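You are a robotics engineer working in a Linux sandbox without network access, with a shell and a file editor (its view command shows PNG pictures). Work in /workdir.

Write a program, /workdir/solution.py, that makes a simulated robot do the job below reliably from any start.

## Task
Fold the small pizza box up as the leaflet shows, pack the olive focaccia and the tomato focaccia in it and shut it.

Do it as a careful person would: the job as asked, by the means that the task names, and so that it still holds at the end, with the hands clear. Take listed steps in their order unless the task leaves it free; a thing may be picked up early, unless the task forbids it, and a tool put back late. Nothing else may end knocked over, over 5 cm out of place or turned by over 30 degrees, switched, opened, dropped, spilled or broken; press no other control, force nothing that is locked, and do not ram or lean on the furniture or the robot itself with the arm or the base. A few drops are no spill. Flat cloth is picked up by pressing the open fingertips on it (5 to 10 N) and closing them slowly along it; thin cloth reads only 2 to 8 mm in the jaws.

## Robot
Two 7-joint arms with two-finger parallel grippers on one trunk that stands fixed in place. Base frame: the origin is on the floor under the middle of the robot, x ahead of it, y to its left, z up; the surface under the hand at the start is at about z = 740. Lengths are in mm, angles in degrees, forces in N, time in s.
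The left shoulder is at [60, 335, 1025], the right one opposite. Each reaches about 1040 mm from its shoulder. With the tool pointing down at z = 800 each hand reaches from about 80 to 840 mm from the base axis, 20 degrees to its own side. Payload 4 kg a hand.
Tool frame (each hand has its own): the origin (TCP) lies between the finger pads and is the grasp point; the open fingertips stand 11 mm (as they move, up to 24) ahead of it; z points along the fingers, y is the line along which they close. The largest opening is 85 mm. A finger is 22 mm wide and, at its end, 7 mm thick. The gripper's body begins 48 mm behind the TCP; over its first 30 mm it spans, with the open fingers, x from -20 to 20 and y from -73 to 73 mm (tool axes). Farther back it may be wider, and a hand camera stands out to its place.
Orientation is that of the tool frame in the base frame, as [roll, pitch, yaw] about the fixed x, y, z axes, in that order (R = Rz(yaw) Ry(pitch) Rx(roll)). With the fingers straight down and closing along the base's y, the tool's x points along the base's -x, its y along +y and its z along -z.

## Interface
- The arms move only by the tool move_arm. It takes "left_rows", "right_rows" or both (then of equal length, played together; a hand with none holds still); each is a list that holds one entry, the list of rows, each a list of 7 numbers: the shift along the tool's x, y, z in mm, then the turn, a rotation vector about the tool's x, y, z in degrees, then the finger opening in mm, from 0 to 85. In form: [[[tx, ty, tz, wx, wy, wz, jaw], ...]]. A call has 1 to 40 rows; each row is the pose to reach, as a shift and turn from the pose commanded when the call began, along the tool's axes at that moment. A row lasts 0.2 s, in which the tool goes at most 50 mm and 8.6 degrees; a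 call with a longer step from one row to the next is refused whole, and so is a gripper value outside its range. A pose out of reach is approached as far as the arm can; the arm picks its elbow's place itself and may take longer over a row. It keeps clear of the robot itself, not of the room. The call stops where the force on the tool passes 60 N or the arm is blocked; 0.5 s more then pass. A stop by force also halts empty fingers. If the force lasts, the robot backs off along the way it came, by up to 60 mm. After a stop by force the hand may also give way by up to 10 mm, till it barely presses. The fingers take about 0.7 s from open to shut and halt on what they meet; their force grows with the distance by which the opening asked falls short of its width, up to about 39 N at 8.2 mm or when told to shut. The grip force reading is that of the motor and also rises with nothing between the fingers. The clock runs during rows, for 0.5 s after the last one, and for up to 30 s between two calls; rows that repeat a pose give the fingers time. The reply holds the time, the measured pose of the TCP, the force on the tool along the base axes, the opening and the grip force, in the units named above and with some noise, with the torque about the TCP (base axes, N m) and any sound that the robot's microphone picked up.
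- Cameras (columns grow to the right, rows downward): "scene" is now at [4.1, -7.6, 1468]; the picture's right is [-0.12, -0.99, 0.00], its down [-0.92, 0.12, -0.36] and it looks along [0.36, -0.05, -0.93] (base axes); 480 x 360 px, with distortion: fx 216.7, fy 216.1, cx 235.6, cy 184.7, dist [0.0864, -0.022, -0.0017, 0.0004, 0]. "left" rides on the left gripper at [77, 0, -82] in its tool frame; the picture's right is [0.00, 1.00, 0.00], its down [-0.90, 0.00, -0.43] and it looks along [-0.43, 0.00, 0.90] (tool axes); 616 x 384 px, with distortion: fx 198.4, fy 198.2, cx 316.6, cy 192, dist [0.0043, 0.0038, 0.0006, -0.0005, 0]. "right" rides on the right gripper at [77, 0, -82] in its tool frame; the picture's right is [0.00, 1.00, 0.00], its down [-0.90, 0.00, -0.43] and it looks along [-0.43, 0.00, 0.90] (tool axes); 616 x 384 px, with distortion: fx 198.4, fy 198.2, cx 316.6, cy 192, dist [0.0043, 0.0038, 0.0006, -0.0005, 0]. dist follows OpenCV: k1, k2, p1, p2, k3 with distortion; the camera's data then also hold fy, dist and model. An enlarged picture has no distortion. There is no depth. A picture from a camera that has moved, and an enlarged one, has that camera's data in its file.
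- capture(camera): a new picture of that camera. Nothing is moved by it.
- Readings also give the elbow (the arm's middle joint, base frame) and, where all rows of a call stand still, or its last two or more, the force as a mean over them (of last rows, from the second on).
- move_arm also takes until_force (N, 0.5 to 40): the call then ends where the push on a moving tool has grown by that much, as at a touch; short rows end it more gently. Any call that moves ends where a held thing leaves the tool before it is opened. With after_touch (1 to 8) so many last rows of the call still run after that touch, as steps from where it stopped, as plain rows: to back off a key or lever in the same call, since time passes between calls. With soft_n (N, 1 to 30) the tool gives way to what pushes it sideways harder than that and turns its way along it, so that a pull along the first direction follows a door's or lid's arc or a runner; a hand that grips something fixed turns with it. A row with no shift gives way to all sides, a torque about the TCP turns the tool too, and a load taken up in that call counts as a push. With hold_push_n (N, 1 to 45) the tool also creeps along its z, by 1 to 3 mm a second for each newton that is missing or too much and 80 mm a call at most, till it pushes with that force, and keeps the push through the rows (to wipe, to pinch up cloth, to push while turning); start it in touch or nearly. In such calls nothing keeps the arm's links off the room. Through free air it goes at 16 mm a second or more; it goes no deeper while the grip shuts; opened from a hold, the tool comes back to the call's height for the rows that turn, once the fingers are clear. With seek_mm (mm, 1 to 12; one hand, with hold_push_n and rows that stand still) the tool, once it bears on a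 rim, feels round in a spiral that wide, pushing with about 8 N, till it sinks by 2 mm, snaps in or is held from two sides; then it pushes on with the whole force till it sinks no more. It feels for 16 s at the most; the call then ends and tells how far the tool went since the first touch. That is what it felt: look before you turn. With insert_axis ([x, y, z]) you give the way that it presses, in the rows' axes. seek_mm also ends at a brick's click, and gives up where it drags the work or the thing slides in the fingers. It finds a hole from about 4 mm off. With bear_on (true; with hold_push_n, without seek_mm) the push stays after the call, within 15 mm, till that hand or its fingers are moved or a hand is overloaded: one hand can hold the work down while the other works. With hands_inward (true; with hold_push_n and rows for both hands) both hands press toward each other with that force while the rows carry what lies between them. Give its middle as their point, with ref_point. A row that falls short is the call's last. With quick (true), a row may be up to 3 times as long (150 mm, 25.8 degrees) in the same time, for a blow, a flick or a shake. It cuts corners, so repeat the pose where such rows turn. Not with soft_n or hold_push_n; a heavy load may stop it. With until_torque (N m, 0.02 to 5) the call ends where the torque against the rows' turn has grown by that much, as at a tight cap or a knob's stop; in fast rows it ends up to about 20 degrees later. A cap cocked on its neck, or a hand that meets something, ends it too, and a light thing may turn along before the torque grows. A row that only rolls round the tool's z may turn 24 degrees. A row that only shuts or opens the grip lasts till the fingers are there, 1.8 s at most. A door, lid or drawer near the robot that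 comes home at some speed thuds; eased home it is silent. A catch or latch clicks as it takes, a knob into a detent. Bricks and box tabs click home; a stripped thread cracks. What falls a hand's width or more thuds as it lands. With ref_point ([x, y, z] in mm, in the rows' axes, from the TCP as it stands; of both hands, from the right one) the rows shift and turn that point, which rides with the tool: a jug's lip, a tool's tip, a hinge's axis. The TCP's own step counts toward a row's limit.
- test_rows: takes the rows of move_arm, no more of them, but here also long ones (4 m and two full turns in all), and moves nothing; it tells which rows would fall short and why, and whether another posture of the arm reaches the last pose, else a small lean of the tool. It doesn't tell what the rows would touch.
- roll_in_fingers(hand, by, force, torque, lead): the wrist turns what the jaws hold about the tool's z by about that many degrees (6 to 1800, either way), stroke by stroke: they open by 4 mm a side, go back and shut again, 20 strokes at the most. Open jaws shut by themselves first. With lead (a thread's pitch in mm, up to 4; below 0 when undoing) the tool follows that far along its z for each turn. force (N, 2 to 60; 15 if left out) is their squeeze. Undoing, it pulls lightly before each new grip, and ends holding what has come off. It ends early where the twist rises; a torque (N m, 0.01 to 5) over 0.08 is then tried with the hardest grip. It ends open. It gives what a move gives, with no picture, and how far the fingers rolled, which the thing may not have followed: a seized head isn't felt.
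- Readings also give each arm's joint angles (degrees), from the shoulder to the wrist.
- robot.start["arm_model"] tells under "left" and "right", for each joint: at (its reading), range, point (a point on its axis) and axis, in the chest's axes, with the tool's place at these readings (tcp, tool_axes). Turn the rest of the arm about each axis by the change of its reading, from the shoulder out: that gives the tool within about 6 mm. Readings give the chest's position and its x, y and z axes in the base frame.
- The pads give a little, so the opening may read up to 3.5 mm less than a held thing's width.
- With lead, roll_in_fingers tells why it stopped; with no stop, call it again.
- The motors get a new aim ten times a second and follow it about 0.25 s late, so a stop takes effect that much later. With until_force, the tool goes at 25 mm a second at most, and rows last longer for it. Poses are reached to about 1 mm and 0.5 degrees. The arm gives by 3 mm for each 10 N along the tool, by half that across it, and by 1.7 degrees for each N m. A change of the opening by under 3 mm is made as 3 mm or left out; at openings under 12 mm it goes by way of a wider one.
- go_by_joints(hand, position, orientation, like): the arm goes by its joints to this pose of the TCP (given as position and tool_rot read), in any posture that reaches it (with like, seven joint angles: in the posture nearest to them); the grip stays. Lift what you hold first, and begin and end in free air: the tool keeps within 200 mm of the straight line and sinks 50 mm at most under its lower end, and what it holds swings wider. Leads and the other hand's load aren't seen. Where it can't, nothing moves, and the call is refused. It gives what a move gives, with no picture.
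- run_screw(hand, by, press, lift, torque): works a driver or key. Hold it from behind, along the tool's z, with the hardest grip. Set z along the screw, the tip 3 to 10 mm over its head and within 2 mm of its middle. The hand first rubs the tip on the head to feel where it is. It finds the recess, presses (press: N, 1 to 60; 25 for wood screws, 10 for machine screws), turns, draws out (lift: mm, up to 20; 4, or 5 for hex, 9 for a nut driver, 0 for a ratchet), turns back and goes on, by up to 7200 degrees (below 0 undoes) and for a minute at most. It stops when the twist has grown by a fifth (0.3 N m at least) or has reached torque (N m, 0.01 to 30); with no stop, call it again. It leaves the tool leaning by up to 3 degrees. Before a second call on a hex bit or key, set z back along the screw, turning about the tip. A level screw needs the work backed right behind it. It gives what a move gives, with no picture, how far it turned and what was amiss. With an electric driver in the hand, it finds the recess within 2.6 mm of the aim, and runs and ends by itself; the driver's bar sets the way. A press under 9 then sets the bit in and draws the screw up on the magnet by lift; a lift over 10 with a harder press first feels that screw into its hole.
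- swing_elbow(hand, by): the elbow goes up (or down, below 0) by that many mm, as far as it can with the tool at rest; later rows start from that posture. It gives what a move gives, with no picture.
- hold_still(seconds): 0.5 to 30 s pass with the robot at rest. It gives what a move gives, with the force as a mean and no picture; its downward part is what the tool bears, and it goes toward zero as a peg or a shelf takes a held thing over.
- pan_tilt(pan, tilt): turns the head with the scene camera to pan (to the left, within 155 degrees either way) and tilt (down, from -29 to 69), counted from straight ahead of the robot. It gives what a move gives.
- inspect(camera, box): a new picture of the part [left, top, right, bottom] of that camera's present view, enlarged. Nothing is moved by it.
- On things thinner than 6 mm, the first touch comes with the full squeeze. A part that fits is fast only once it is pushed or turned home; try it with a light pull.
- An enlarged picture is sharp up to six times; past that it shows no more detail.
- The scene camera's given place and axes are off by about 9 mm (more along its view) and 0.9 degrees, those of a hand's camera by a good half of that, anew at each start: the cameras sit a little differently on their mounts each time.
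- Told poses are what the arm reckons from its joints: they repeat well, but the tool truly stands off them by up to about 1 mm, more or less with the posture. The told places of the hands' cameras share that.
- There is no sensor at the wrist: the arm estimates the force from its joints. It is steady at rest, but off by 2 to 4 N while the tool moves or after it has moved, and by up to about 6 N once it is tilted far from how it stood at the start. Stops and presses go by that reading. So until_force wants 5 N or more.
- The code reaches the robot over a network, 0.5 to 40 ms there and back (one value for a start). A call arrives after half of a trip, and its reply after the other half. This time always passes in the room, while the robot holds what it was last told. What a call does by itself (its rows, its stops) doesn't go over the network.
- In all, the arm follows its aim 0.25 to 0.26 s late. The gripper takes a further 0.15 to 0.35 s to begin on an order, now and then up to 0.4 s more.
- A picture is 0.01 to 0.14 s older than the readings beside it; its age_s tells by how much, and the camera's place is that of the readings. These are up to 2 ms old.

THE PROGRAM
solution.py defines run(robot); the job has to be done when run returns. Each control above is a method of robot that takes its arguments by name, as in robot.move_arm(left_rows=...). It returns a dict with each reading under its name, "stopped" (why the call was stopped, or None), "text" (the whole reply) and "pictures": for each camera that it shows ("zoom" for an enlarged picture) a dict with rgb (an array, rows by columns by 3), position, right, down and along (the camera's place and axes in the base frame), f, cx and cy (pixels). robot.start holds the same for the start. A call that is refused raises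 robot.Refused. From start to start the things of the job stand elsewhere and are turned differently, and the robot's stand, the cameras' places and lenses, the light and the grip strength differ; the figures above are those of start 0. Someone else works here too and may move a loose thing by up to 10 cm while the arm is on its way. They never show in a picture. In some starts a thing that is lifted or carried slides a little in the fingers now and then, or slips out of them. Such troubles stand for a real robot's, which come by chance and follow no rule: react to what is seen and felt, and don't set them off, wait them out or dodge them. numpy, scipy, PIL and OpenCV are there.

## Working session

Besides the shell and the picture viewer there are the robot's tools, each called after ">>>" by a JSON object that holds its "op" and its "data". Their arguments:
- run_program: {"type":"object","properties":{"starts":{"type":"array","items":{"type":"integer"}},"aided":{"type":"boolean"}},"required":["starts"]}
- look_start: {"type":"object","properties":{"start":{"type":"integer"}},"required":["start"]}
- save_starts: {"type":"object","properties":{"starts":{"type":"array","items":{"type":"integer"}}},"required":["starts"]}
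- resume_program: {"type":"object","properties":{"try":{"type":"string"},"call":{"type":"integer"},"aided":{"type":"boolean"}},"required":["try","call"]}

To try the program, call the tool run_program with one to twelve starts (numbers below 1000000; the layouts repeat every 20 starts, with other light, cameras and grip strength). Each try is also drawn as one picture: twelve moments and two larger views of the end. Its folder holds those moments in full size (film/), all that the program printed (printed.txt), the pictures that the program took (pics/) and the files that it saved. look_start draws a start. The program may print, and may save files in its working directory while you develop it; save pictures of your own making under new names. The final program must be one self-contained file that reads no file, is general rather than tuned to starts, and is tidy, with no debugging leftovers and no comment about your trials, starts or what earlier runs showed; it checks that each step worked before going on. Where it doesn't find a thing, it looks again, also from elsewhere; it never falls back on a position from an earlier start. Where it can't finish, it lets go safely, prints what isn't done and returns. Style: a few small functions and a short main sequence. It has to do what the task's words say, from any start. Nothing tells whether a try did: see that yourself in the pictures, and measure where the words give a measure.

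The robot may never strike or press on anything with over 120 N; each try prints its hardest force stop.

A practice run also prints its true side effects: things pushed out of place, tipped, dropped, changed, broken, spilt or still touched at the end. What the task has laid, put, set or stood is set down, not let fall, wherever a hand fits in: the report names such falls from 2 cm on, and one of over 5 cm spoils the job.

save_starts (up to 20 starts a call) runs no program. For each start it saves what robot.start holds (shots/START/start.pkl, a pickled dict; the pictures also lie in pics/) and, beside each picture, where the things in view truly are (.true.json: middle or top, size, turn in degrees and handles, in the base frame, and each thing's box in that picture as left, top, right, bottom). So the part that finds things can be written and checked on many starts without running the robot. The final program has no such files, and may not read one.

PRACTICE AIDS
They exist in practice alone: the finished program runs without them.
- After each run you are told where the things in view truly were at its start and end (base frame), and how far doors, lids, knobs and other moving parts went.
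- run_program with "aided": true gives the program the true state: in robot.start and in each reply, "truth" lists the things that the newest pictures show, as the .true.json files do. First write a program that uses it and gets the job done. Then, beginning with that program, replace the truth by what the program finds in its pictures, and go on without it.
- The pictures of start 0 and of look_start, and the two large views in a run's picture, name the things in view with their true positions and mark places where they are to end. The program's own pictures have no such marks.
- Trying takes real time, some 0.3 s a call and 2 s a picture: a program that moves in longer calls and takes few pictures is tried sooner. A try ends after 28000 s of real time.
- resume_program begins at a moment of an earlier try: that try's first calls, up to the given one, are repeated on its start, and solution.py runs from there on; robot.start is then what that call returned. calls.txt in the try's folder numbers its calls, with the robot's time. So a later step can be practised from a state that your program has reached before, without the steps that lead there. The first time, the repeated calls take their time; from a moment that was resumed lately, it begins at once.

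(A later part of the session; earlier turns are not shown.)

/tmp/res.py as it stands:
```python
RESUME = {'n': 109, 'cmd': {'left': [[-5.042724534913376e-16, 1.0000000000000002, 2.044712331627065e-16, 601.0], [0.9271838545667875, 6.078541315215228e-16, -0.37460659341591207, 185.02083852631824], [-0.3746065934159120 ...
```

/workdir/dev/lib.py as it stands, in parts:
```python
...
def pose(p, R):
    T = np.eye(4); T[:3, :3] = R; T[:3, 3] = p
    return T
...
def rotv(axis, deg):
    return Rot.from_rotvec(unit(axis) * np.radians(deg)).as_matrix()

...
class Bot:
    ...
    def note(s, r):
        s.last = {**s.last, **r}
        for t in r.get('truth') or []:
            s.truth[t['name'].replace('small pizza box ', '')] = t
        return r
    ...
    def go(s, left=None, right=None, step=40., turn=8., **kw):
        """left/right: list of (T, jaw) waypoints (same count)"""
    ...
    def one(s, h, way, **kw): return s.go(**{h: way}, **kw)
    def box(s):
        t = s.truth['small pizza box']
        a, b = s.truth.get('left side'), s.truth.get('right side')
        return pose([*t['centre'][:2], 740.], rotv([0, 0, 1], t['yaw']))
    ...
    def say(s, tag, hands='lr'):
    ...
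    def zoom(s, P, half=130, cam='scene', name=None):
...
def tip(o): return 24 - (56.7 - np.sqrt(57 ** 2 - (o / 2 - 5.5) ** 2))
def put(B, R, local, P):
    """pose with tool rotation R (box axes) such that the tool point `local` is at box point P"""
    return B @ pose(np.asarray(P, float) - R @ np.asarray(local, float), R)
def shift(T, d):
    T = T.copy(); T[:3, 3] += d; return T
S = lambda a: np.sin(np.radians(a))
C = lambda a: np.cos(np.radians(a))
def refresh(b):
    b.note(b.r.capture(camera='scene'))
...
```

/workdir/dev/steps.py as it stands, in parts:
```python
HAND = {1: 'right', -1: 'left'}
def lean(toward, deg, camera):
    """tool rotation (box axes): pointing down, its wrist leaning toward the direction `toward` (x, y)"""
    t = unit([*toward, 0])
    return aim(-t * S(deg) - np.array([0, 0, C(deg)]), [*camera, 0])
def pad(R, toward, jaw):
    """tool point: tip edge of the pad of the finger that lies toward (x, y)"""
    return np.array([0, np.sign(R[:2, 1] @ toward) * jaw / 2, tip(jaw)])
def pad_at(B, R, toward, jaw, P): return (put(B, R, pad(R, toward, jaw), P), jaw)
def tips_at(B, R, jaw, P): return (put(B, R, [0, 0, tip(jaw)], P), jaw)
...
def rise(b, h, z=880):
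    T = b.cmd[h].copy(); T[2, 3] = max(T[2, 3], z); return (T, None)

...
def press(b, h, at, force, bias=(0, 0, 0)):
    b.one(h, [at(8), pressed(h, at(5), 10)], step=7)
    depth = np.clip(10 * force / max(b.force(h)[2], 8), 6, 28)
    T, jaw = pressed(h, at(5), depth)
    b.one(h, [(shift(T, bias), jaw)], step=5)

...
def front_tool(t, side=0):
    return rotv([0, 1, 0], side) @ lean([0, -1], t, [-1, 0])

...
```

```bash
cd /workdir; cat dev/lib.py; cat dev/steps.py
```

```text
import json
import numpy as np
import cv2
from PIL import Image
from scipy.spatial.transform import Rotation as Rot, Slerp

def pose(p, R):
    T = np.eye(4); T[:3, :3] = R; T[:3, 3] = p
    return T
def unit(v):
    v = np.asarray(v, float); return v / np.linalg.norm(v)
def aim(z, x):
    """tool rotation with fingers along z and camera side toward x"""
    z = unit(z); x = np.asarray(x, float); x = unit(x - z * (x @ z))
    return np.column_stack([x, np.cross(z, x), z])
def rotv(axis, deg):
    return Rot.from_rotvec(unit(axis) * np.radians(deg)).as_matrix()

class Count:
    def __init__(s, robot, n): s.robot, s.n, s.start, s.Refused = robot, n, robot.start, robot.Refused
    def __getattr__(s, name):
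        def call(**kw):
            s.n += 1
            return getattr(s.robot, name)(**kw)
        return call

class Bot:
    def __init__(s, robot):
        s.r = Count(robot, RESUME.get('n', 0)); s.last = robot.start; s.truth = {}
        s.cmd = {h: s.meas(h) for h in ('left', 'right')}
        s.jaw = {h: min(85., s.last[h + '_opening']) for h in ('left', 'right')}
        s.note(robot.start); s.n = 0
        if 'cmd' in RESUME: s.cmd, s.jaw = {h: np.array(v) for h, v in RESUME['cmd'].items()}, RESUME['jaw']
    def log(s):
        with open('cmdlog.txt', 'a') as f: f.write(json.dumps({'n': s.r.n, 'cmd': {h: v.tolist() for h, v in s.cmd.items()}, 'jaw': s.jaw}) + '\n')
    def note(s, r):
        s.last = {**s.last, **r}
        for t in r.get('truth') or []:
            s.truth[t['name'].replace('small pizza box ', '')] = t
        return r
    def meas(s, h):
        return pose(s.last[h + '_position'], Rot.from_euler('xyz', s.last[h + '_tool_rot'], degrees=True).as_matrix())
    def force(s, h): return np.array(s.last[h + '_contact_force'])
    def go(s, left=None, right=None, step=40., turn=8., **kw):
        """left/right: list of (T, jaw) waypoints (same count)"""
        ways = {h: w for h, w in (('left', left), ('right', right)) if w is not None}
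        n = max(len(w) for w in ways.values())
        path = {h: [] for h in ways}; cur = {h: (s.cmd[h], s.jaw[h]) for h in ways}
        for i in range(n):
            nxt = {h: w[min(i, len(w) - 1)] for h, w in ways.items()}
            nxt = {h: (cur[h][0] if T is None else T, cur[h][1] if j is None else j) for h, (T, j) in nxt.items()}
            k = 1
            for h in ways:
                A, B = cur[h][0], nxt[h][0]
                k = max(k, np.ceil(np.linalg.norm(B[:3, 3] - A[:3, 3]) / step - 1e-6), np.ceil(np.degrees(Rot.from_matrix(A[:3, :3].T @ B[:3, :3]).magnitude()) / turn - 1e-6))
            for h in ways:
                (A, ja), (B, jb) = cur[h], nxt[h]
                w = Rot.from_matrix(A[:3, :3].T @ B[:3, :3]).as_rotvec()
                for t in np.arange(1, k + 1) / k:
                    path[h].append((pose(A[:3, 3] + t * (B[:3, 3] - A[:3, 3]), A[:3, :3] @ Rot.from_rotvec(w * t).as_matrix()), jb))
            cur = nxt
        m = len(next(iter(path.values())))
        i = 0
        while i < m:
            j = min(m, i + 40)
            for h in ways:
                for q in range(i, j):
                    if Rot.from_matrix(s.cmd[h][:3, :3].T @ path[h][q][0][:3, :3]).magnitude() > 2.9:
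                        j = min(j, q); break
            args = {h + '_rows': [[s.row(h, T, jw) for T, jw in path[h][i:j]]] for h in ways}
            r = s.note(s.r.move_arm(**args, **kw))
            for h in ways: s.cmd[h], s.jaw[h] = path[h][j - 1]
            short = [l for l in r['text'].split('\n') if 'reach' in l or 'short' in l]
            if short:
                print('   SHORT', short)
                for h in ways: s.cmd[h] = s.meas(h)
                break
            before = dict(s.cmd)
            if r['stopped'] or 'hold_push_n' in kw or 'soft_n' in kw:
                for h in s.cmd if r['stopped'] else ways: s.cmd[h] = s.meas(h)
            if r['stopped'] and 'held thing left' in r['stopped']:
                k = i + int(r['stopped'].split('row ')[1].split()[0]) - 1
                print('   (left tool)')
                return s.go(**{h: path[h][k:] if h in ways else [(before[h], None)] for h in s.cmd}, step=step, turn=turn, **kw)
            if r['stopped']:
                if 'changed by as much' not in r['stopped']: print('   stopped:', r['stopped'])
                break
            i = j
        s.log()
        return s.last
    def row(s, h, T, jaw):
        D = np.linalg.inv(s.cmd[h]) @ T
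        return [float(x) for x in (*D[:3, 3], *np.degrees(Rot.from_matrix(D[:3, :3]).as_rotvec()), jaw)]
    def one(s, h, way, **kw): return s.go(**{h: way}, **kw)
    def box(s):
        t = s.truth['small pizza box']
        a, b = s.truth.get('left side'), s.truth.get('right side')
        return pose([*t['centre'][:2], 740.], rotv([0, 0, 1], t['yaw']))
    def angles(s):
        return ' '.join(f"{''.join(w[0] for w in n.split()).upper()}={t['now']:.0f}" for n, t in sorted(s.truth.items()) if abs(t.get('now', 0)) > 1)
    def say(s, tag, hands='lr'):
        b = s.truth.get('small pizza box', {})
        now = {'box': f"{[int(v) for v in b.get('centre')]},{b.get('yaw'):.0f},{b.get('tilt')}", **dict(a.split('=') for a in s.angles().split())}
        old = getattr(s, 'said', {}); s.said = now
        out = f"{s.r.n}[{tag}] " + ' '.join(f"{k}={now.get(k, 0)}" for k in {**old, **now} if old.get(k) != now.get(k))
        for h in ('left', 'right'):
            if h[0] in hands:
                e = s.meas(h)[:3, 3] - s.cmd[h][:3, 3]
                out += f" |{h[0]} F={s.force(h).round().astype(int).tolist()}" + (f" e={e.round().astype(int).tolist()}" if np.abs(e).max() > 1.5 else '')
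        print(out.replace(', ', ','))
        extra = [l for l in s.last['text'].split('\n') if not l.startswith(('time_s', 'left_', 'right_', 'chest', 'head pan', 'left joints allow', 'right joints allow', 'stopped in')) and 'cx and cy' not in l]
        if extra: print('     TEXT', extra)
    def zoom(s, P, half=130, cam='scene', name=None):
        if not hasattr(s, 'scene'): s.scene = s.note(s.r.capture(camera='scene'))['pictures']['scene']
        p = s.scene if cam == 'scene' else s.note(s.r.capture(camera=cam))['pictures'][cam]
        d = np.array(P, float) - p['position']; z = d @ p['along']
        u, v = p['cx'] + p['f'] * (d @ p['right']) / z, p['cy'] + p['f'] * (d @ p['down']) / z
        w = p['f'] * half / z
        H, W = p['rgb'].shape[:2]
        r = s.note(s.r.inspect(camera=cam, box=[int(max(0, u - w * 1.33)), int(max(0, v - w)), int(min(W, u + w * 1.33)), int(min(H, v + w))]))
        return r['pictures']['zoom']

def tip(o): return 24 - (56.7 - np.sqrt(57 ** 2 - (o / 2 - 5.5) ** 2))
def put(B, R, local, P):
    """pose with tool rotation R (box axes) such that the tool point `local` is at box point P"""
    return B @ pose(np.asarray(P, float) - R @ np.asarray(local, float), R)
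def shift(T, d):
    T = T.copy(); T[:3, 3] += d; return T
S = lambda a: np.sin(np.radians(a))
C = lambda a: np.cos(np.radians(a))
def refresh(b):
    b.note(b.r.capture(camera='scene'))
def away(b):
    b.r.pan_tilt(pan=-150, tilt=-20)
def jgo(b, h, T, like=None):
    kw = {'like': like} if like else {}
    r = b.note(b.r.go_by_joints(hand=h, position=[float(v) for v in T[:3, 3]], orientation=[float(v) for v in Rot.from_matrix(T[:3, :3]).as_euler('xyz', degrees=True)], **kw))
    b.cmd[h] = T if not r['stopped'] else b.meas(h)
    print(h, [round(v) for v in r[h + '_joint angles']], r['stopped'] or '')
def resync(b, up=70):
    b.go(**{h: [(shift(b.cmd[h], [0, 0, up]), None)] * 3 for h in ('left', 'right')})
    for h in b.cmd: b.cmd[h] = b.meas(h)
    refresh(b)

HAND = {1: 'right', -1: 'left'}
def lean(toward, deg, camera):
    """tool rotation (box axes): pointing down, its wrist leaning toward the direction `toward` (x, y)"""
    t = unit([*toward, 0])
    return aim(-t * S(deg) - np.array([0, 0, C(deg)]), [*camera, 0])
def pad(R, toward, jaw):
    """tool point: tip edge of the pad of the finger that lies toward (x, y)"""
    return np.array([0, np.sign(R[:2, 1] @ toward) * jaw / 2, tip(jaw)])
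def pad_at(B, R, toward, jaw, P): return (put(B, R, pad(R, toward, jaw), P), jaw)
def tips_at(B, R, jaw, P): return (put(B, R, [0, 0, tip(jaw)], P), jaw)
SHOULDER = {'left': np.array([60, 335.]), 'right': np.array([60, -335.])}
def pressed(h, w, depth):
    T, jaw = w
    back = unit([*(SHOULDER[h] - T[:2, 3]), 0])
    return (shift(T, back * .25 * depth - [0, 0, depth]), jaw)
def rise(b, h, z=880):
    T = b.cmd[h].copy(); T[2, 3] = max(T[2, 3], z); return (T, None)

def side_hold(B, s, z, x=5):
    return tips_at(B, lean([-s, 0], 22, [-s, 0]), 70, [s * x, 0, z])
def press(b, h, at, force, bias=(0, 0, 0)):
    b.one(h, [at(8), pressed(h, at(5), 10)], step=7)
    depth = np.clip(10 * force / max(b.force(h)[2], 8), 6, 28)
    T, jaw = pressed(h, at(5), depth)
    b.one(h, [(shift(T, bias), jaw)], step=5)

def fold_side(b, B, s, deep=()):
    h, o = HAND[s], HAND[-s]
    def W(x, z, t=5): return pad_at(B, lean([s, 0], t, [0, 1]), [s, 0], 50, [s * x, 0, z])
    def arc(a, pre, dz, t=5): return W(89 + 49.5 * C(a) - pre, 49.5 * S(a) + dz, t)
    b.go(**{h: [rise(b, h), W(147, 120), W(147, 25)], o: [rise(b, o), side_hold(B, s, 120), side_hold(B, s, 25)]})
    press(b, o, lambda z: side_hold(B, s, z), 35, B[:3, 0] * s * 3)
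    b.one(h, [W(147, 6), W(147, -3.5)], step=7)
    b.one(h, [W(124.5, -3.5)], step=5)
    b.one(h, [arc(a, 14, -3.5) for a in range(4, 45, 4)])
    b.say('lifted')
    b.one(h, [W(146, 24), W(146, 2)], step=12)
    b.one(h, [W(131, 2)] + [arc(a, 8, -14) for a in range(26, 67, 8)] + [W(88, 31, 8), W(78, 28, 14), W(63, 25, 24)], step=7)
    b.say('over', h[0])
    for z in deep:
        b.one(h, [W(57, z, 24)], step=4)
        b.say(f'deep {z}', h[0])
    b.one(h, [W(60, 20, 24), W(80, 32, 22), W(116, 34, 22), W(135, 75, 22)], step=14)
    b.say('side', '')

def fold_ears(b, B, s, phi=82):
    h = HAND[s]
    u, n = np.array([s * C(phi), 0, S(phi)]), np.array([-s * S(phi), 0, C(phi)])
    for e in (-1, 1):
        def W(a, up=17, r=42):
            R = lean([s, 0], np.interp(a, [0, 100], [30, 3]), [0, 1])
            return tips_at(B, R, 0, np.array([s * 89, e * (78 + r * C(a)), 1.5]) + n * r * S(a) + u * up)
        b.one(h, [W(-42, 80), W(-42, 24)], step=25)
        b.one(h, [W(-20, 20), W(0, 18)] + [W(a) for a in (25, 50, 75, 100, 125)], step=10)
        b.one(h, [W(100), W(70), W(40, 22), W(35, 80)], step=18)
    b.say('ears', '')

def front_hold(B, z, y=40):
    return tips_at(B, lean([0, 1], 15, [0, 1]), 50, [0, y, z])

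def front_tool(t, side=0):
    return rotv([0, 1, 0], side) @ lean([0, -1], t, [-1, 0])

def curl_front(b, B):
    h, o = 'right', 'left'
    def W(y, z, t=5, jaw=50): return pad_at(B, front_tool(t), [0, -1], jaw, [0, -81 + y, z])
    b.go(**{h: [rise(b, h), (shift(W(-114, 140)[0], B[:3, 0] * 160), 50), W(-114, 140)], o: [rise(b, o)]})
    b.go(**{h: [W(-114, 100), W(-114, 25)], o: [front_hold(B, 140), front_hold(B, 25)]})
    press(b, o, lambda z: front_hold(B, z), 35, B[:3, 1] * -3)
    b.one(h, [W(-114, 6), W(-114, -3.5)], step=7)
    b.one(h, [W(-90, -3.5)], step=5)
    b.one(h, [W(-88, 12), W(-82, 24), W(-77, 31)], step=4)
    b.say('curled', 'r')
    b.one(h, [W(-112, 24), W(-112, 0)], step=12)
    b.say('released', '')
    for g in (((-98, 0), (-93, 6), (-87, 14)), ((-80, 25), (-70, 34)), ((-59, 40), (-46, 42), (-37, 40)), ((-62, 25), (-70, 11)), ((-48, 11),), ((-38, 11),), ((-28, 11),)):
        b.one(h, [W(*p) for p in g], step=6)
        b.say(f'curl {g[-1]}', 'r')
    b.one(h, [W(-55, 14), W(-80, 15, 15)], step=14)
    b.say('curl rest', '')

def roll_front(b, B):
    h = 'right'
    def W(y, z, t, jaw=85): return pad_at(B, front_tool(t), [0, -1], jaw, [0, -81 + y, z])
    def arc(a):
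        return W(-56 * C(a + 6) + np.interp(a, [0, 45, 88], [9, 5, -4]), 56 * S(a + 6) - np.interp(a, [0, 88], [4, 11]), np.interp(a, [0, 88], [15, 33]))
    b.one(h, [W(-80, 15, 15), W(-68, 2, 15), W(-62, 1, 15)], step=8)
    b.one(h, [arc(0)], step=5)
    b.say('at corner', 'r')
    for g in ((5, 10, 15, 20), (28, 36, 44), (52, 60, 68), (76, 82, 88)):
        b.one(h, [arc(a) for a in g], step=8)
        b.say('raise', 'r')
    for p in ((-3, 46, 33, 44), (-9, 42, 18, 40), (-9, 35, 8, 34), (-7, 28, 0, 30)):
        b.one(h, [W(*p)] * 2, step=6)
        b.say(f'roll {p} {b.last[h + "_opening"]:.0f}', 'r')

def lock_front(b, B):
    h = 'right'
    def W(z, t, jaw, ask=None):
        y = -1.5 + min(0, (52 - z) * S(t) / C(t))
        return (pad_at(B, front_tool(t), [0, -1], jaw, [0, -81 + y, z])[0], jaw if ask is None else ask)
    for p in ((22, -12, 30), (22, -12, 22), (22, -12, 16, 10), (22, -6, 13, 5), (22, 0, 9, 0), (22, 5, 9, 0), (22, 0, 9, 0), (12, 0, 9, 0)):
        b.one(h, [W(*p)] * 3, step=6)
        b.say(f'lock {p} {b.last[h + "_opening"]:.0f}', 'r')
    b.one(h, [(None, 30)]); b.one(h, [W(80, 0, 30)], step=20)
    b.say('locked', '')

def drag(b, B, G):
    def at(B, s, z):
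        P = B @ [s * 114, 0, z, 1]
        back = unit([*(SHOULDER[HAND[s]] - P[:2]), 0])
        return tips_at(np.eye(4), lean(back[:2], 10, [1, -s]), 0, P[:3])
    b.go(**{HAND[s]: [rise(b, HAND[s]), at(B, s, 100), at(B, s, 20)] for s in (1, -1)})
    b.go(**{HAND[s]: [at(B, s, 8), at(B, s, -1)] for s in (1, -1)}, step=7)
    b.say('drag on')
    w = Rot.from_matrix(B[:3, :3].T @ G[:3, :3]).as_rotvec()
    path = [pose(B[:3, 3] + t * (G[:3, 3] - B[:3, 3]), B[:3, :3] @ Rot.from_rotvec(w * t).as_matrix()) for t in np.linspace(0, 1, 13)[1:]]
    b.go(**{HAND[s]: [at(T, s, -1) for T in path] for s in (1, -1)}, step=12)
    b.say('dragged')
    b.go(**{HAND[s]: [at(G, s, 100)] for s in (1, -1)}, step=25)
```

```bash
cd /workdir; cat dev/lid.py; cat dev/m5.py; cat dev/m4.py; cat dev/m3.py; cat dev/e11.py; cat dev/mk.sh; cat dev/p.sh
```

```text
def frame(B, x, y, deg): return B @ pose([x, y, 0], rotv([0, 0, 1], deg))
def cam_in(F, d):
    """camera direction d (base frame) in the frame F, snapped to +-y"""
    return [0, np.sign(F[:2, 1] @ np.asarray(d, float))]

def fold_flat(b, F, h, o, w, top, cam_h, hold, reach=84):
    """F: origin on the hinge, x outward along the panel"""
    cam = cam_in(F, cam_h)
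    def W(x, z, t=5): return pad_at(F, lean([1, 0], t, cam), [1, 0], 50, [x, 0, z])
    def arc(a, pre, dz): return W(w * C(a) - pre, w * S(a) + dz)
    def over(a): return W(.68 * w * C(a + 6), 1.5 + .68 * w * S(a + 6), np.interp(a, [90, 135], [8, 24]))
    b.go(**{h: [rise(b, h), W(w + 9, 120), W(w + 9, 25)], o: [rise(b, o), hold(120), hold(25)]})
    press(b, o, hold, 35, F[:3, 0] * 3)
    b.one(h, [W(w + 9, 6), W(w + 9, -3.5)], step=7)
    b.one(h, [W(w - 14, -3.5)], step=5)
    b.one(h, [arc(a, 14, -3.5) for a in range(4, 45, 4)])
    b.say('lifted')
    b.one(h, [W(w + 8, 20), W(w + 8, 2)], step=12)
    b.one(h, [W(w - 7, 2)] + [arc(a, 8, -12) for a in range(26, 67, 8)] + [over(a) for a in np.linspace(85, top, 6)], step=7)
    b.say('over', h[0])
    b.one(h, [W(0, .68 * w, 12), W(27, .68 * w, 12), W(36, 75, 0)], step=14)
    b.say('rest', '')

def move_tray(b, B, G):
    h = 'right'
    def W(B, z, jaw): return tips_at(B, front_tool(0), jaw, [0, -77.5, z])
    b.go(right=[rise(b, h), W(B, 130, 40), W(B, 25, 40)], left=[rise(b, 'left', 950)])
    b.one(h, [(W(B, 25, 9)[0], 0)] * 4)
    b.one(h, [(W(G, 26, 9)[0], 0)] * 2, step=20)
    b.say('moved', 'r')
    b.one(h, [(None, 40)] * 2); b.one(h, [W(G, 130, 40)])

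def lid_point(beta, lam, l, d):
    a = beta + lam
    return np.array([82 + 49 * C(beta) + l * C(a) - d * S(a), 1.5 + 49 * S(beta) + l * S(a) + d * C(a)])
def flank(s, t, swing, pitch=0):
    return rotv([1, 0, 0], pitch) @ lean([s, 0], t, [s, 0]) @ rotv([0, 0, 1], -s * swing)
def rim_hold(B, z, swing=-40):
    return (put(B, flank(-1, 20, swing, 8), [-3.5, -55 / 2 - 6, tip(55)], [-91, -32, 51 + z - 3]), 55)
def wing_tip(B, beta, lam, t=45, swing=-15, fold=92, ahead=0, r=26):
    pre = np.interp(fold, [45, 92], [0, 4])
    y, z = lid_point(beta, lam, 110, r * S(fold) - 1.5 * C(fold))
    return (put(B, flank(1, t, swing), [-11, 16 + (7 if swing < 0 else 0), tip(32)], [84.5 + r * C(fold) + 1.5 * S(fold) - pre, y - ahead, z]), 32)
def out(w, d): return (shift(w[0], d), w[1])

def raise_back(b, B):
    X = B[:3, 0]
    first = wing_tip(B, 0, 0, 25, fold=45)
    b.go(left=[rise(b, 'left'), rim_hold(B, 100), rim_hold(B, 25)], right=[rise(b, 'right'), out(first, X * 25 + [0, 0, 100]), out(first, X * 25)])
    press(b, 'left', lambda z: rim_hold(B, z), 20)
    b.say('rim', 'l')
    b.one('right', [wing_tip(B, 0, 0, 25, fold=f) for f in (45, 60, 76, 92)], step=7)
    b.say('on wing', 'r')
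    for g in ((8, 16, 24, 32), (42, 52, 62), (72, 82, 92)):
        b.one('right', [wing_tip(B, a, min(a / 3, 8), min(25 + a, 45)) for a in g], step=15)
        b.say('back up', 'r')
    b.one('right', [wing_tip(B, a, 4) for a in (80, 65, 50)] + [wing_tip(B, 45, 2, fold=f) for f in (70, 45)] + [out(wing_tip(B, 45, 2, fold=45), X * 25)], step=20)
    b.say('back rest', 'r')

def wings_in(b, B, beta, lam):
    X = B[:3, 0]
    b.one('right', [out(wing_tip(B, beta, lam, fold=45), X * 25)])
    b.one('right', [wing_tip(B, beta, lam, fold=f) for f in (45, 60, 76, 92)], step=7)
    b.say('on wing', 'r')
    b.one('right', [wing_tip(B, a, 8) for a in np.linspace(beta + 8, 90, 5)] + [wing_tip(B, 90, 18, ahead=2)], step=15)
    b.say('upright', 'r')
    b.one('right', [wing_tip(B, 90, 20, swing=0, ahead=3), wing_tip(B, 90, 29, swing=40, ahead=3)], step=10)
    b.say('v block', 'r')
    T = b.cmd['left']; d = T[:3, 3] - rim_hold(B, 0)[0][:3, 3]
    b.one('left', [out(rim_hold(B, 0, a), d) for a in (-30, -20, -10, 0, 4)])
    b.say('guide')
    b.zoom((B @ [0, 40, 80, 1])[:3], 120)
    for g in ((33, 37), (41, 45), (50, 55), (60,)):
        b.one('right', [wing_tip(B, 90, a, swing=40, ahead=3) for a in g], step=5)
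        b.say('down')
    b.one('left', [out(rim_hold(B, 0, -20), d), out(rim_hold(B, 25, -30), -X * 10), out(rim_hold(B, 80, -30), -X * 60)])
    b.one('right', [wing_tip(B, 90, 68, swing=40, ahead=3)], step=5)
    b.say('left off', 'r')
    b.one('right', [out(wing_tip(B, 90, 68, swing=40), X * 12 + [0, 0, 4]), out(wing_tip(B, 90, 68, swing=40), X * 60 + [0, 0, 60])], step=10)
    b.say('right off', '')
    b.note(b.r.hold_still(seconds=3)); b.say('later', '')

def run(robot):
    b = Bot(robot)
    refresh(b)
    B = b.box()
    for s in (1, -1):
        B = b.box()
        fold_flat(b, frame(B, s * 84.5, 222, 90 - 90 * s), HAND[s], HAND[-s], 40.8, 100, [1, 0], lambda z: tips_at(B, lean([-s, 0], 22, [-s, 0]), 70, [s * 0, 222, z]))
    B = b.box()
    fold_flat(b, frame(B, 0, 284, 90), 'left', 'right', 40.5, 100, [0, 1], lambda z: tips_at(B, lean([.6, -1], 30, [1, 0]), 40, [10, 175, z]))
    raise_back(b, b.box())
    wings_in(b, b.box(), b.truth['back wall']['now'], b.truth['lid']['now'])
    b.zoom((B @ [0, 40, 50, 1])[:3], 120)

def run(robot):
    b = Bot(robot)
    refresh(b)
    B = b.box(); c = B[:3, 3]
    b.go(left=[front_hold(B, 40)] * 3, right=[(None, None)])
    for h in b.cmd: b.cmd[h] = b.meas(h)
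    press(b, 'left', lambda z: front_hold(B, z), 35, B[:3, 1] * -3)
    roll_front(b, b.box())
    lock_front(b, b.box())
    b.go(left=[rise(b, 'left'), (shift(front_hold(B, 200, 0)[0], [0, 200, 0]), None)], right=[(shift(b.cmd['right'], [0, 0, 60]), None), (shift(b.cmd['right'], [0, -200, 60]), None)])
    b.zoom(c + [0, 0, 20], 120)
    b.say('end')

def run(robot):
    b = Bot(robot)
    resync(b, 40)
    B = b.box(); c = B[:3, 3]
    press(b, 'right', lambda z: side_hold(B, -1, z), 15)
    fold_ears(b, b.box(), -1)
    B = b.box()
    b.go(left=[rise(b, 'left'), side_hold(B, 1, 120), side_hold(B, 1, 25)], right=[rise(b, 'right'), tips_at(B, lean([1, 0], 22, [0, 1]), 0, [140, -118, 120])])
    press(b, 'left', lambda z: side_hold(B, 1, z), 15)
    fold_ears(b, B, 1)
    raise_front(b, b.box())
    roll_front(b, b.box())
    b.go(left=[rise(b, 'left'), (shift(front_hold(B, 200, 0)[0], [0, 200, 0]), None)], right=[(shift(b.cmd['right'], [0, 0, 60]), None), (shift(b.cmd['right'], [0, -200, 60]), None)])
    b.zoom(c + [0, 0, 20], 120)
    b.say('end')

def run(robot):
    b = Bot(robot)
    B = b.box(); c = B[:3, 3]
    jgo(b, 'left', side_hold(B, 1, 200, -80)[0], [0, 30, 0, 90, 0, 60, -110])
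    jgo(b, 'right', tips_at(B, lean([1, 0], 3, [0, 1]), 85, [150, 0, 200])[0], [0, 30, 0, 90, 0, 60, -30])
    refresh(b)
    fold_side(b, b.box(), 1, (16, 8, 0, -8))
    fold_side(b, b.box(), -1, (16, 8, 0, -8, -16))
    b.zoom(c + [0, 0, 20], 120)
    b.say('end')
#!/bin/bash
cd /workdir
python3 - "$R" > /tmp/res.py <<'P'
import sys,glob,json
r={}
if sys.argv[1]:
    run,n=sys.argv[1].split(':'); n=int(n); r={'n':n}
    for f in glob.glob(f'/workdir/runs/{int(run):03d}_*/cmdlog.txt'):
        for l in open(f):
            d=json.loads(l)
            if d['n']<=n: r={**d,'n':n}
    print('cmd found' if 'cmd' in r else 'NO cmd', file=sys.stderr)
print('RESUME =',r)
P
cat /tmp/res.py dev/lib.py "$@" > solution.py; python3 -m py_compile solution.py
#!/bin/bash
cd /workdir; cat $(ls -d runs/* | tail -1)/printed.txt | cut -c1-${1:-230}
```

>>> {"op": "resume_program", "data": {"try": "035_start8", "call": 109, "aided": true}}

```text
start 8: the program ran to its end; ended at 329 s after 54 calls; force stops 0; side effects: none; picture: runs/036_start8/film.png
truly, at the start (base frame, mm): small pizza box middle [515.0, 166.0, 741.0], turned -92.0 degrees; olive focaccia middle [566.0, -148.0, 758.0], turned 90.0 degrees; small pizza box inside top [517.0, 166.0, 743.0], turned -92.0 degrees; tomato focaccia middle [562.0, -64.0, 758.0], turned 94.0 degrees; focaccia board middle [564.0, -106.0, 744.0], turned 92.0 degrees; small pizza box left side middle [519.0, 280.0, 741.0], turned to 0.0 degrees (shut 90.0, open 0.0); small pizza box left front ear middle [412.0, 283.0, 741.0], turned to -0.0 degrees (shut 90.0, open 0.0); small pizza box front wall middle [409.0, 170.0, 741.0], turned to -0.0 degrees (shut 90.0, open 0.0); small pizza box wall top middle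 [381.0, 171.0, 741.0], turned to -0.0 degrees (shut 90.0, open 0.0); small pizza box left back ear middle [625.0, 276.0, 741.0], turned to 0.0 degrees (shut 90.0, open 0.0); small pizza box back wall middle [622.0, 162.0, 741.0], turned to -0.0 degrees (shut 90.0, open 0.0); small pizza box inner wall middle [354.0, 172.0, 741.0], turned to 0.0 degrees (shut 90.0, open 0.0); small pizza box right side middle [511.0, 52.0, 741.0], turned to 0.0 degrees (shut 90.0, open 0.0); small pizza box right front ear middle [404.0, 56.0, 741.0], turned to -0.0 degrees (shut 90.0, open 0.0); small pizza box right back ear middle [617.0, 49.0, 741.0], turned to 0.0 degrees (shut 90.0, open 0.0); small yellow t-shirt middle [698.0, -411.0, 772.0], its own corners (two of the hem, then the upper outer ends) [[619.0, -415.0, 741.0], [691.0, -407.0, 741.0], [747.0, -509.0, 741.0], [643.0, -334.0, 741.0]], the middle of its top edge [782.0, -434.0, 745.0], 21% lying open
truly, at the end (base frame, mm): small pizza box middle [409.0, 132.0, 742.0], turned -73.0 degrees; olive focaccia middle [566.0, -148.0, 758.0], turned 90.0 degrees; small pizza box inside top [410.0, 133.0, 743.0], turned -73.0 degrees; tomato focaccia middle [562.0, -64.0, 758.0], turned 94.0 degrees; small pizza box right side middle [434.0, 48.0, 766.0], turned to 91.6 degrees (shut 90.0, open 0.0); small pizza box left side middle [383.0, 218.0, 766.0], turned to 89.2 degrees (shut 90.0, open 0.0); small pizza box wall top middle [333.0, 110.0, 791.0], turned to 89.8 degrees (shut 90.0, open 0.0); small pizza box right back ear middle [509.0, 98.0, 765.0], turned to 74.0 degrees (shut 90.0, open 0.0); small pizza box left back ear middle [473.0, 218.0, 766.0], turned to 71.9 degrees (shut 90.0, open 0.0); small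 pizza box inner wall middle [337.0, 111.0, 766.0], turned to 89.3 degrees (shut 90.0, open 0.0); small pizza box front wall middle [330.0, 109.0, 766.0], turned to 89.4 degrees (shut 90.0, open 0.0); focaccia board middle [564.0, -106.0, 744.0], turned 92.0 degrees; small pizza box back wall middle [510.0, 163.0, 742.0], turned to -0.0 degrees (shut 90.0, open 0.0); small pizza box left lid wing middle [582.0, 287.0, 755.0], turned to 46.0 degrees (shut 90.0, open 0.0); small pizza box right lid wing middle [638.0, 100.0, 755.0], turned to 45.1 degrees (shut 90.0, open 0.0); small pizza box lid middle [607.0, 193.0, 741.0], turned to 0.0 degrees (shut 90.0, open 0.0)
truly, parts that move: small pizza box left side turns from 90 (shut) to 0 (open) degrees: 0 at the start, 0 to 89.2 on the way, 89.2 at the end; small pizza box left front ear turns from 90 (shut) to 0 (open) degrees: -0 at the start, -0 to -0 on the way, -0 at the end; small pizza box front wall turns from 90 (shut) to 0 (open) degrees: -0 at the start, -0 to 90.5 on the way, 89.4 at the end; small pizza box wall top turns from 90 (shut) to 0 (open) degrees: -0 at the start, -0 to 89.9 on the way, 89.8 at the end; small pizza box left back ear turns from 90 (shut) to 0 (open) degrees: 0 at the start, 0 to 72 on the way, 71.9 at the end; small pizza box back wall turns from 90 (shut) to 0 (open) degrees: -0 at the start, -0.4 to 0.1 on the way, -0 at the end; small pizza box inner wall turns from 90 (shut) to 0 (open) degrees: 0 at the start, 0 to 98.3 on the way, 89.3 at the end; small pizza box right side turns from 90 (shut) to 0 (open) degrees: 0 at the start, 0 to 91.6 on the way, 91.6 at the end
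116[lifted] box=[401,149,742],-90,0 IW=89 LBE=72 LS=89 RBE=74 RLW=45 RS=89 WT=90 |l F=[-3,6,31] e=[5,1,20] |r F=[-4,-14,6] e=[2,-11,2]
118[over] RLW=94 |r F=[-2,-8,1] e=[1,-6,-1]
119[rest] RLW=46
   (left tool)
126[lifted] box=[401,150,742],-90,0 LLW=44 |l F=[-2,13,6] e=[1,12,3] |r F=[-6,-4,29] e=[4,3,27]
128[over] LLW=95 |l F=[-2,9,1] e=[0,6,1]
129[rest] LLW=46
   (left tool)
136[lifted] box=[402,147,741],-89,0 RBE=90 RS=92 FW=89 LF=54 |l F=[9,4,6] e=[7,3,8] |r F=[-11,0,27] e=[-2,9,20]
138[over] LF=106 |l F=[5,0,0] e=[1,0,2]
139[rest] LF=54
142[rim] box=[404,141,742],-90,0 RBE=74 |l F=[1,2,0]
143[on wing] box=[404,147,741],-81,0 |r F=[-2,0,-1]
144[back up]  |r F=[-2,0,0]
145[back up]  |r F=[-1,0,0]
146[back up]  |r F=[-1,-1,0]
147[back rest]  |r F=[-2,-1,0]
149[on wing] box=[405,150,742],-74,0 |r F=[-2,-1,-1]
150[upright] box=[405,150,741],-74,0 RLW=45 |r F=[-2,-1,0]
151[v block]  |r F=[-2,1,0]
152[guide] box=[409,132,742],-73,0 |l F=[0,2,0] |r F=[-2,1,0]
155[down]  |l F=[0,2,1] |r F=[-1,0,-1]
156[down]  |l F=[0,2,1] |r F=[-1,0,0]
157[down]  |l F=[0,2,1] |r F=[-1,0,0]
158[down]  |l F=[0,2,1] |r F=[-2,0,0]
160[left off]  |r F=[-2,0,0]
161[right off] 
162[later]
```

View /workdir/start0/pics/000_scene.png

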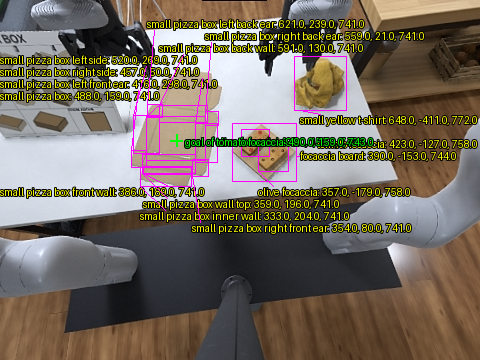

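View /workdir/runs/036_start8/film.png

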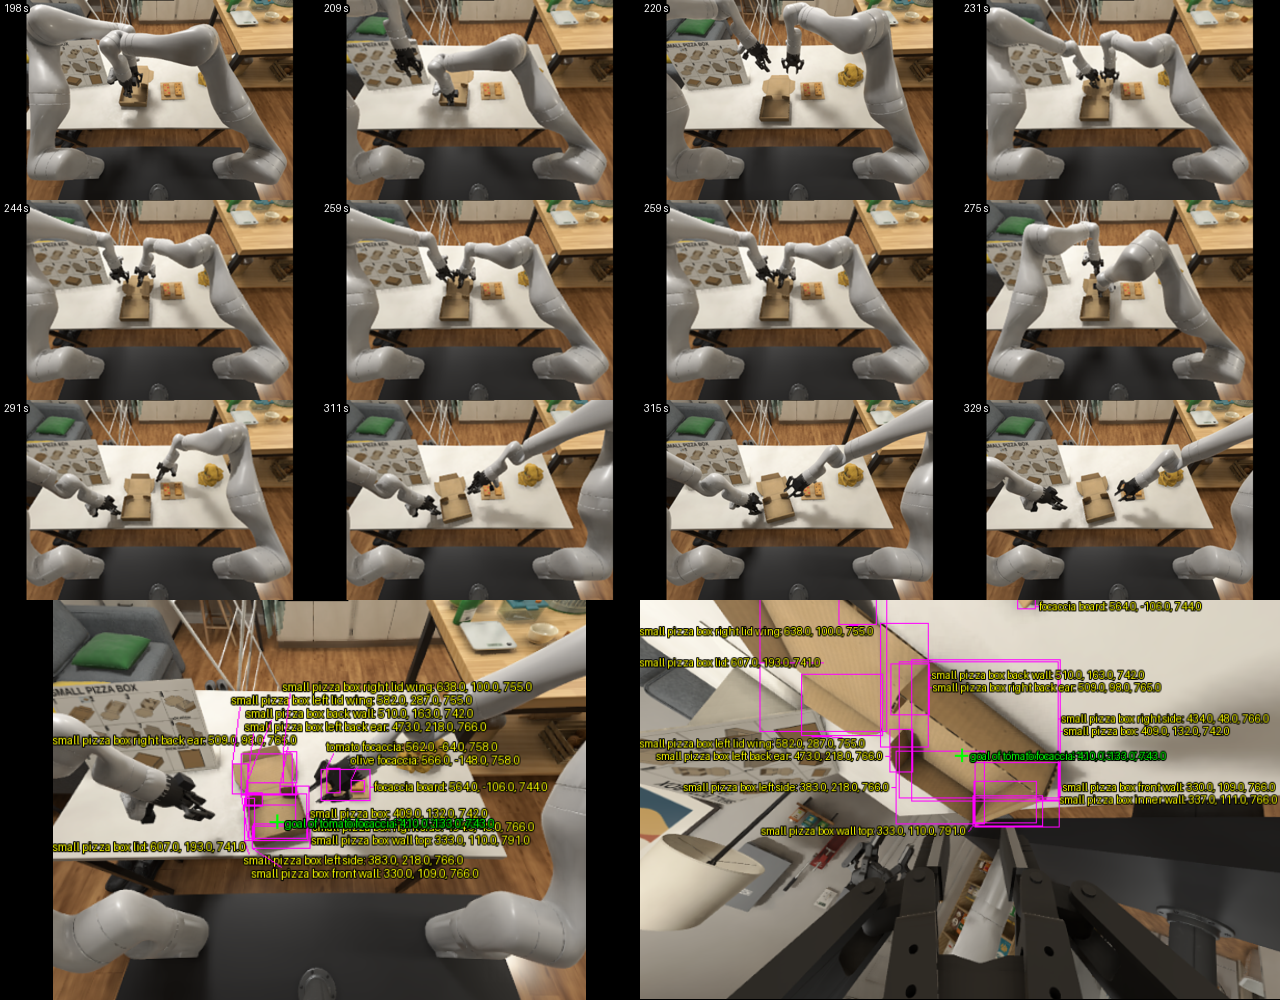

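```bash
cd /workdir; ls runs/036_start8 runs/036_start8/film runs/036_start8/pics; tail -60 runs/036_start8/calls.txt | cut -c1-100 | sed -n 25,45p
```

```text
runs/036_start8:
calls.txt
cmdlog.txt
film
film.png
pics
printed.txt
solution.py

runs/036_start8/film:
00_198s.png
01_209s.png
02_220s.png
03_231s.png
04_244s.png
05_259s.png
06_259s.png
07_275s.png
08_291s.png
09_311s.png
10_315s.png
11_329s.png

runs/036_start8/pics:
144_scene.json
144_scene.png
193_scene.json
193_scene.png
194_zoom.json
194_zoom.png
203_zoom.json
203_zoom.png
128 259.2 s move_arm
129 261.2 s move_arm
130 262.2 s move_arm
131 266.3 s move_arm
132 267.8 s move_arm
133 269.1 s move_arm
134 270.7 s move_arm
135 272.7 s move_arm
136 275.4 s move_arm
137 276.9 s move_arm
138 281.2 s move_arm
139 283.9 s move_arm
140 288.4 s move_arm
141 289.9 s move_arm
142 291.2 s move_arm
143 293.8 s move_arm
144 295.9 s move_arm
145 297.6 s move_arm
146 299.4 s move_arm
147 302.7 s move_arm
148 304.0 s move_arm
```

```bash
cd /workdir
cp dev/lid.py dev/lid_old.py
cat > dev/lid.py <<'E'

def frame(B, x, y, deg): return B @ pose([x, y, 0], rotv([0, 0, 1], deg))
def cam_in(F, d):
    """camera direction d (base frame) in the frame F, snapped to +-y"""
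    return [0, np.sign(F[:2, 1] @ np.asarray(d, float))]
def out(w, d): return (shift(w[0], d), w[1])

def fold_flat(b, F, h, o, w, top, cam_h, hold, deep=(), wait=0):
    """F: origin on the hinge, x outward along the panel"""
    cam = cam_in(F, cam_h)
    def W(x, z, t=5): return pad_at(F, lean([1, 0], t, cam), [1, 0], 50, [x, 0, z])
    def arc(a, pre, dz): return W(w * C(a) - pre, w * S(a) + dz)
    def over(a): return W(.68 * w * C(a + 6), 1.5 + .68 * w * S(a + 6), np.interp(a, [90, 135], [8, 24]))
    b.go(**{h: [rise(b, h), W(w + 9, 120), W(w + 9, 25)], o: [rise(b, o), hold(120), hold(25)]})
    press(b, o, hold, 35, F[:3, 0] * 3)
    b.one(h, [W(w + 9, 6), W(w + 9, -3.5)], step=7)
    b.one(h, [W(w - 14, -3.5)], step=5)
    b.one(h, [arc(a, 14, -3.5) for a in range(4, 45, 4)])
    b.say('lifted', '')
    b.one(h, [W(w + 8, 20), W(w + 8, 2)], step=12)
    b.one(h, [W(w - 7, 2)] + [arc(a, 8, -12) for a in range(26, 67, 8)] + [over(a) for a in np.linspace(85, top, 6)], step=7)
    b.say('over', h[0])
    for z in deep:
        b.one(h, [W(-.68 * w, z, 24)], step=4)
        b.say(f'deep {z}', h[0])
    if wait: b.note(b.r.hold_still(seconds=wait)); b.say('waited', h[0])
    b.one(h, ([over(130)] if deep else []) + [W(0, .68 * w, 12), W(27, .68 * w, 12), W(36, 75, 0)], step=14)
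    b.say('rest', '')

def move_tray(b, B, G):
    h = 'right'
    def W(B, z, jaw): return tips_at(B, front_tool(0), jaw, [0, -77.5, z])
    b.go(right=[rise(b, h), W(B, 130, 40), W(B, 25, 40)], left=[rise(b, 'left', 950)])
    b.one(h, [(W(B, 25, 9)[0], 0)] * 4)
    b.one(h, [(W(G, 26, 9)[0], 0)] * 2, step=20)
    b.say('moved', 'r')
    b.one(h, [(None, 40)] * 2); b.one(h, [W(G, 130, 40)])

def lid_point(beta, lam, l, d=0):
    a = beta + lam
    return np.array([0, 82 + 49 * C(beta) + l * C(a) - d * S(a), 1.5 + 49 * S(beta) + l * S(a) + d * C(a)])

def raise_back(b, B):
    def hold(z): return tips_at(B, lean([1, 0], 22, [1, 0]), 60, [15, 35, z])
    def W(a, jaw=0, r=14):
        t = -3 + .45 * a
        P = lid_point(a, min(a / 4, 12), 153) + r * np.array([0, -S(t), C(t)]) + [-25, 0, 0]
        return tips_at(B, lean([0, -1], t, [-1, 0]), jaw, P)
    b.go(left=[rise(b, 'left'), W(0, 80, 80), W(0, 80, 22)], right=[rise(b, 'right'), hold(120), hold(25)])
    press(b, 'right', hold, 25)
    b.one('left', [(W(0)[0], 0)] * 5)
    b.say(f'pinched {b.last["left_opening"]:.1f}', 'l')
    for g in (range(5, 31, 5), range(35, 61, 5), range(65, 91, 5)):
        b.one('left', [W(a) for a in g])
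        b.say('raise', 'l')
    b.one('left', [W(a) for a in range(85, 44, -5)])
    b.one('left', [(None, 60)] * 3); b.one('left', [W(45, 60, 70)])
    b.say('back rest', '')

def shut(b, B, beta, lam):
    def hold(z): return (put(B, front_tool(0, 60), [-11, 0, tip(0)], [68, -77.5, 49 + z]), 0)
    def A(P, t, finger=-1):
        R = lean([0, 1], t, [-1, 0])
        return (put(B, R, pad(R, [0, finger], 85) * [1, 1.165 if finger < 0 else 1, 1], P), 85)
    def behind(beta, lam, t, gap=6): return A(lid_point(beta, lam, 153) + [0, gap, -18], t)
    def vee(t, y=83.5): return A([0, y, 40], t, 1)
    turn = tips_at(B, lean([1, 0], 10, [0, 1]), 0, [100, -77, 140])
    b.go(right=[rise(b, 'right'), turn, hold(60), hold(25)], left=[out(behind(beta, lam, 0, 25), [0, 0, 90]), out(behind(beta, lam, 0, 25), [0, 0, 90]), behind(beta, lam, 0, 25)])
    press(b, 'right', hold, 25)
    b.say('wall top', 'r')
    b.one('left', [behind(beta, lam, 0), behind(58, 12, 3), behind(70, 17, 8), behind(80, 22, 12)], step=15)
    b.say('upright', 'l')
    for be, la, t in ((84, 32, 16), (85, 42, 20), (85, 52, 22), (85, 60, 24)):
        b.one('left', [A(lid_point(be, la, 132, -2), t)], step=10)
        b.say('down', 'l')
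    b.one('left', [A(lid_point(85, 62, 76, -2), 33), vee(33, 97), vee(32, 82)], step=10)
    b.say('vee', 'l')
    def F(y, z, t=6): return (put(B, lean([0, -1], t, [0, -1]), [-11, 0, tip(30)], [0, y, z]), 30)
    b.one('right', [hold(20), out(hold(40), B[:3, 1] * -50), tips_at(B, front_tool(0, 10), 30, [60, -150, 90]), F(-125, 85)], step=25)
    b.say('hand off', '')
    b.zoom((B @ [0, 0, 60, 1])[:3], 120)
    for g in ((F(-100, 84), F(-88, 78), F(-78, 70)), (F(-68, 63), F(-56, 59))):
        b.one('right', list(g), step=6)
        b.say('flap')
    for t, y in ((27, -60), (22, -63), (17, -66), (12, -68), (7, -69)):
        b.go(left=[vee(t, 82)], right=[F(y, 59)], turn=2.5)
        b.say('tuck')
    b.one('right', [F(-90, 62), F(-90, 110)], step=15)
    b.say('flap off', 'l')
    b.go(left=[vee(20, 90), out(vee(20, 100), [0, 0, 100])], right=[F(-35, 110), F(-35, 70)], step=20)
    b.say('left off', '')
    b.one('right', [F(-35, 55), F(-35, 42)], step=5)
    b.say('pressed', 'r')
    b.one('right', [F(-35, 60), F(-35, 120)], step=10)
    b.say('free', '')
    b.note(b.r.hold_still(seconds=5)); b.say('later', '')
E
cat > dev/m5.py <<'E'

def run(robot):
    b = Bot(robot)
    refresh(b)
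    for s in (1, -1):
        B = b.box()
        fold_flat(b, frame(B, s * 84.5, 222, 90 - 90 * s), HAND[s], HAND[-s], 40.8, 140, [1, 0], lambda z: tips_at(B, lean([-s, 0], 22, [-s, 0]), 70, [-s * 10, 222, z]), (8, 2, -4), 0 if s > 0 else 20)
    B = b.box()
    fold_flat(b, frame(B, 0, 284, 90), 'left', 'right', 40.5, 115, [0, 1], lambda z: tips_at(B, lean([.6, -1], 30, [1, 0]), 40, [10, 175, z]))
    raise_back(b, b.box())
    shut(b, b.box(), b.truth['back wall']['now'], b.truth['lid']['now'])
    b.zoom((B @ [0, 0, 50, 1])[:3], 120)
E
R=35:109 dev/mk.sh dev/steps.py dev/lid.py dev/m5.py
```

```text
cmd found
```

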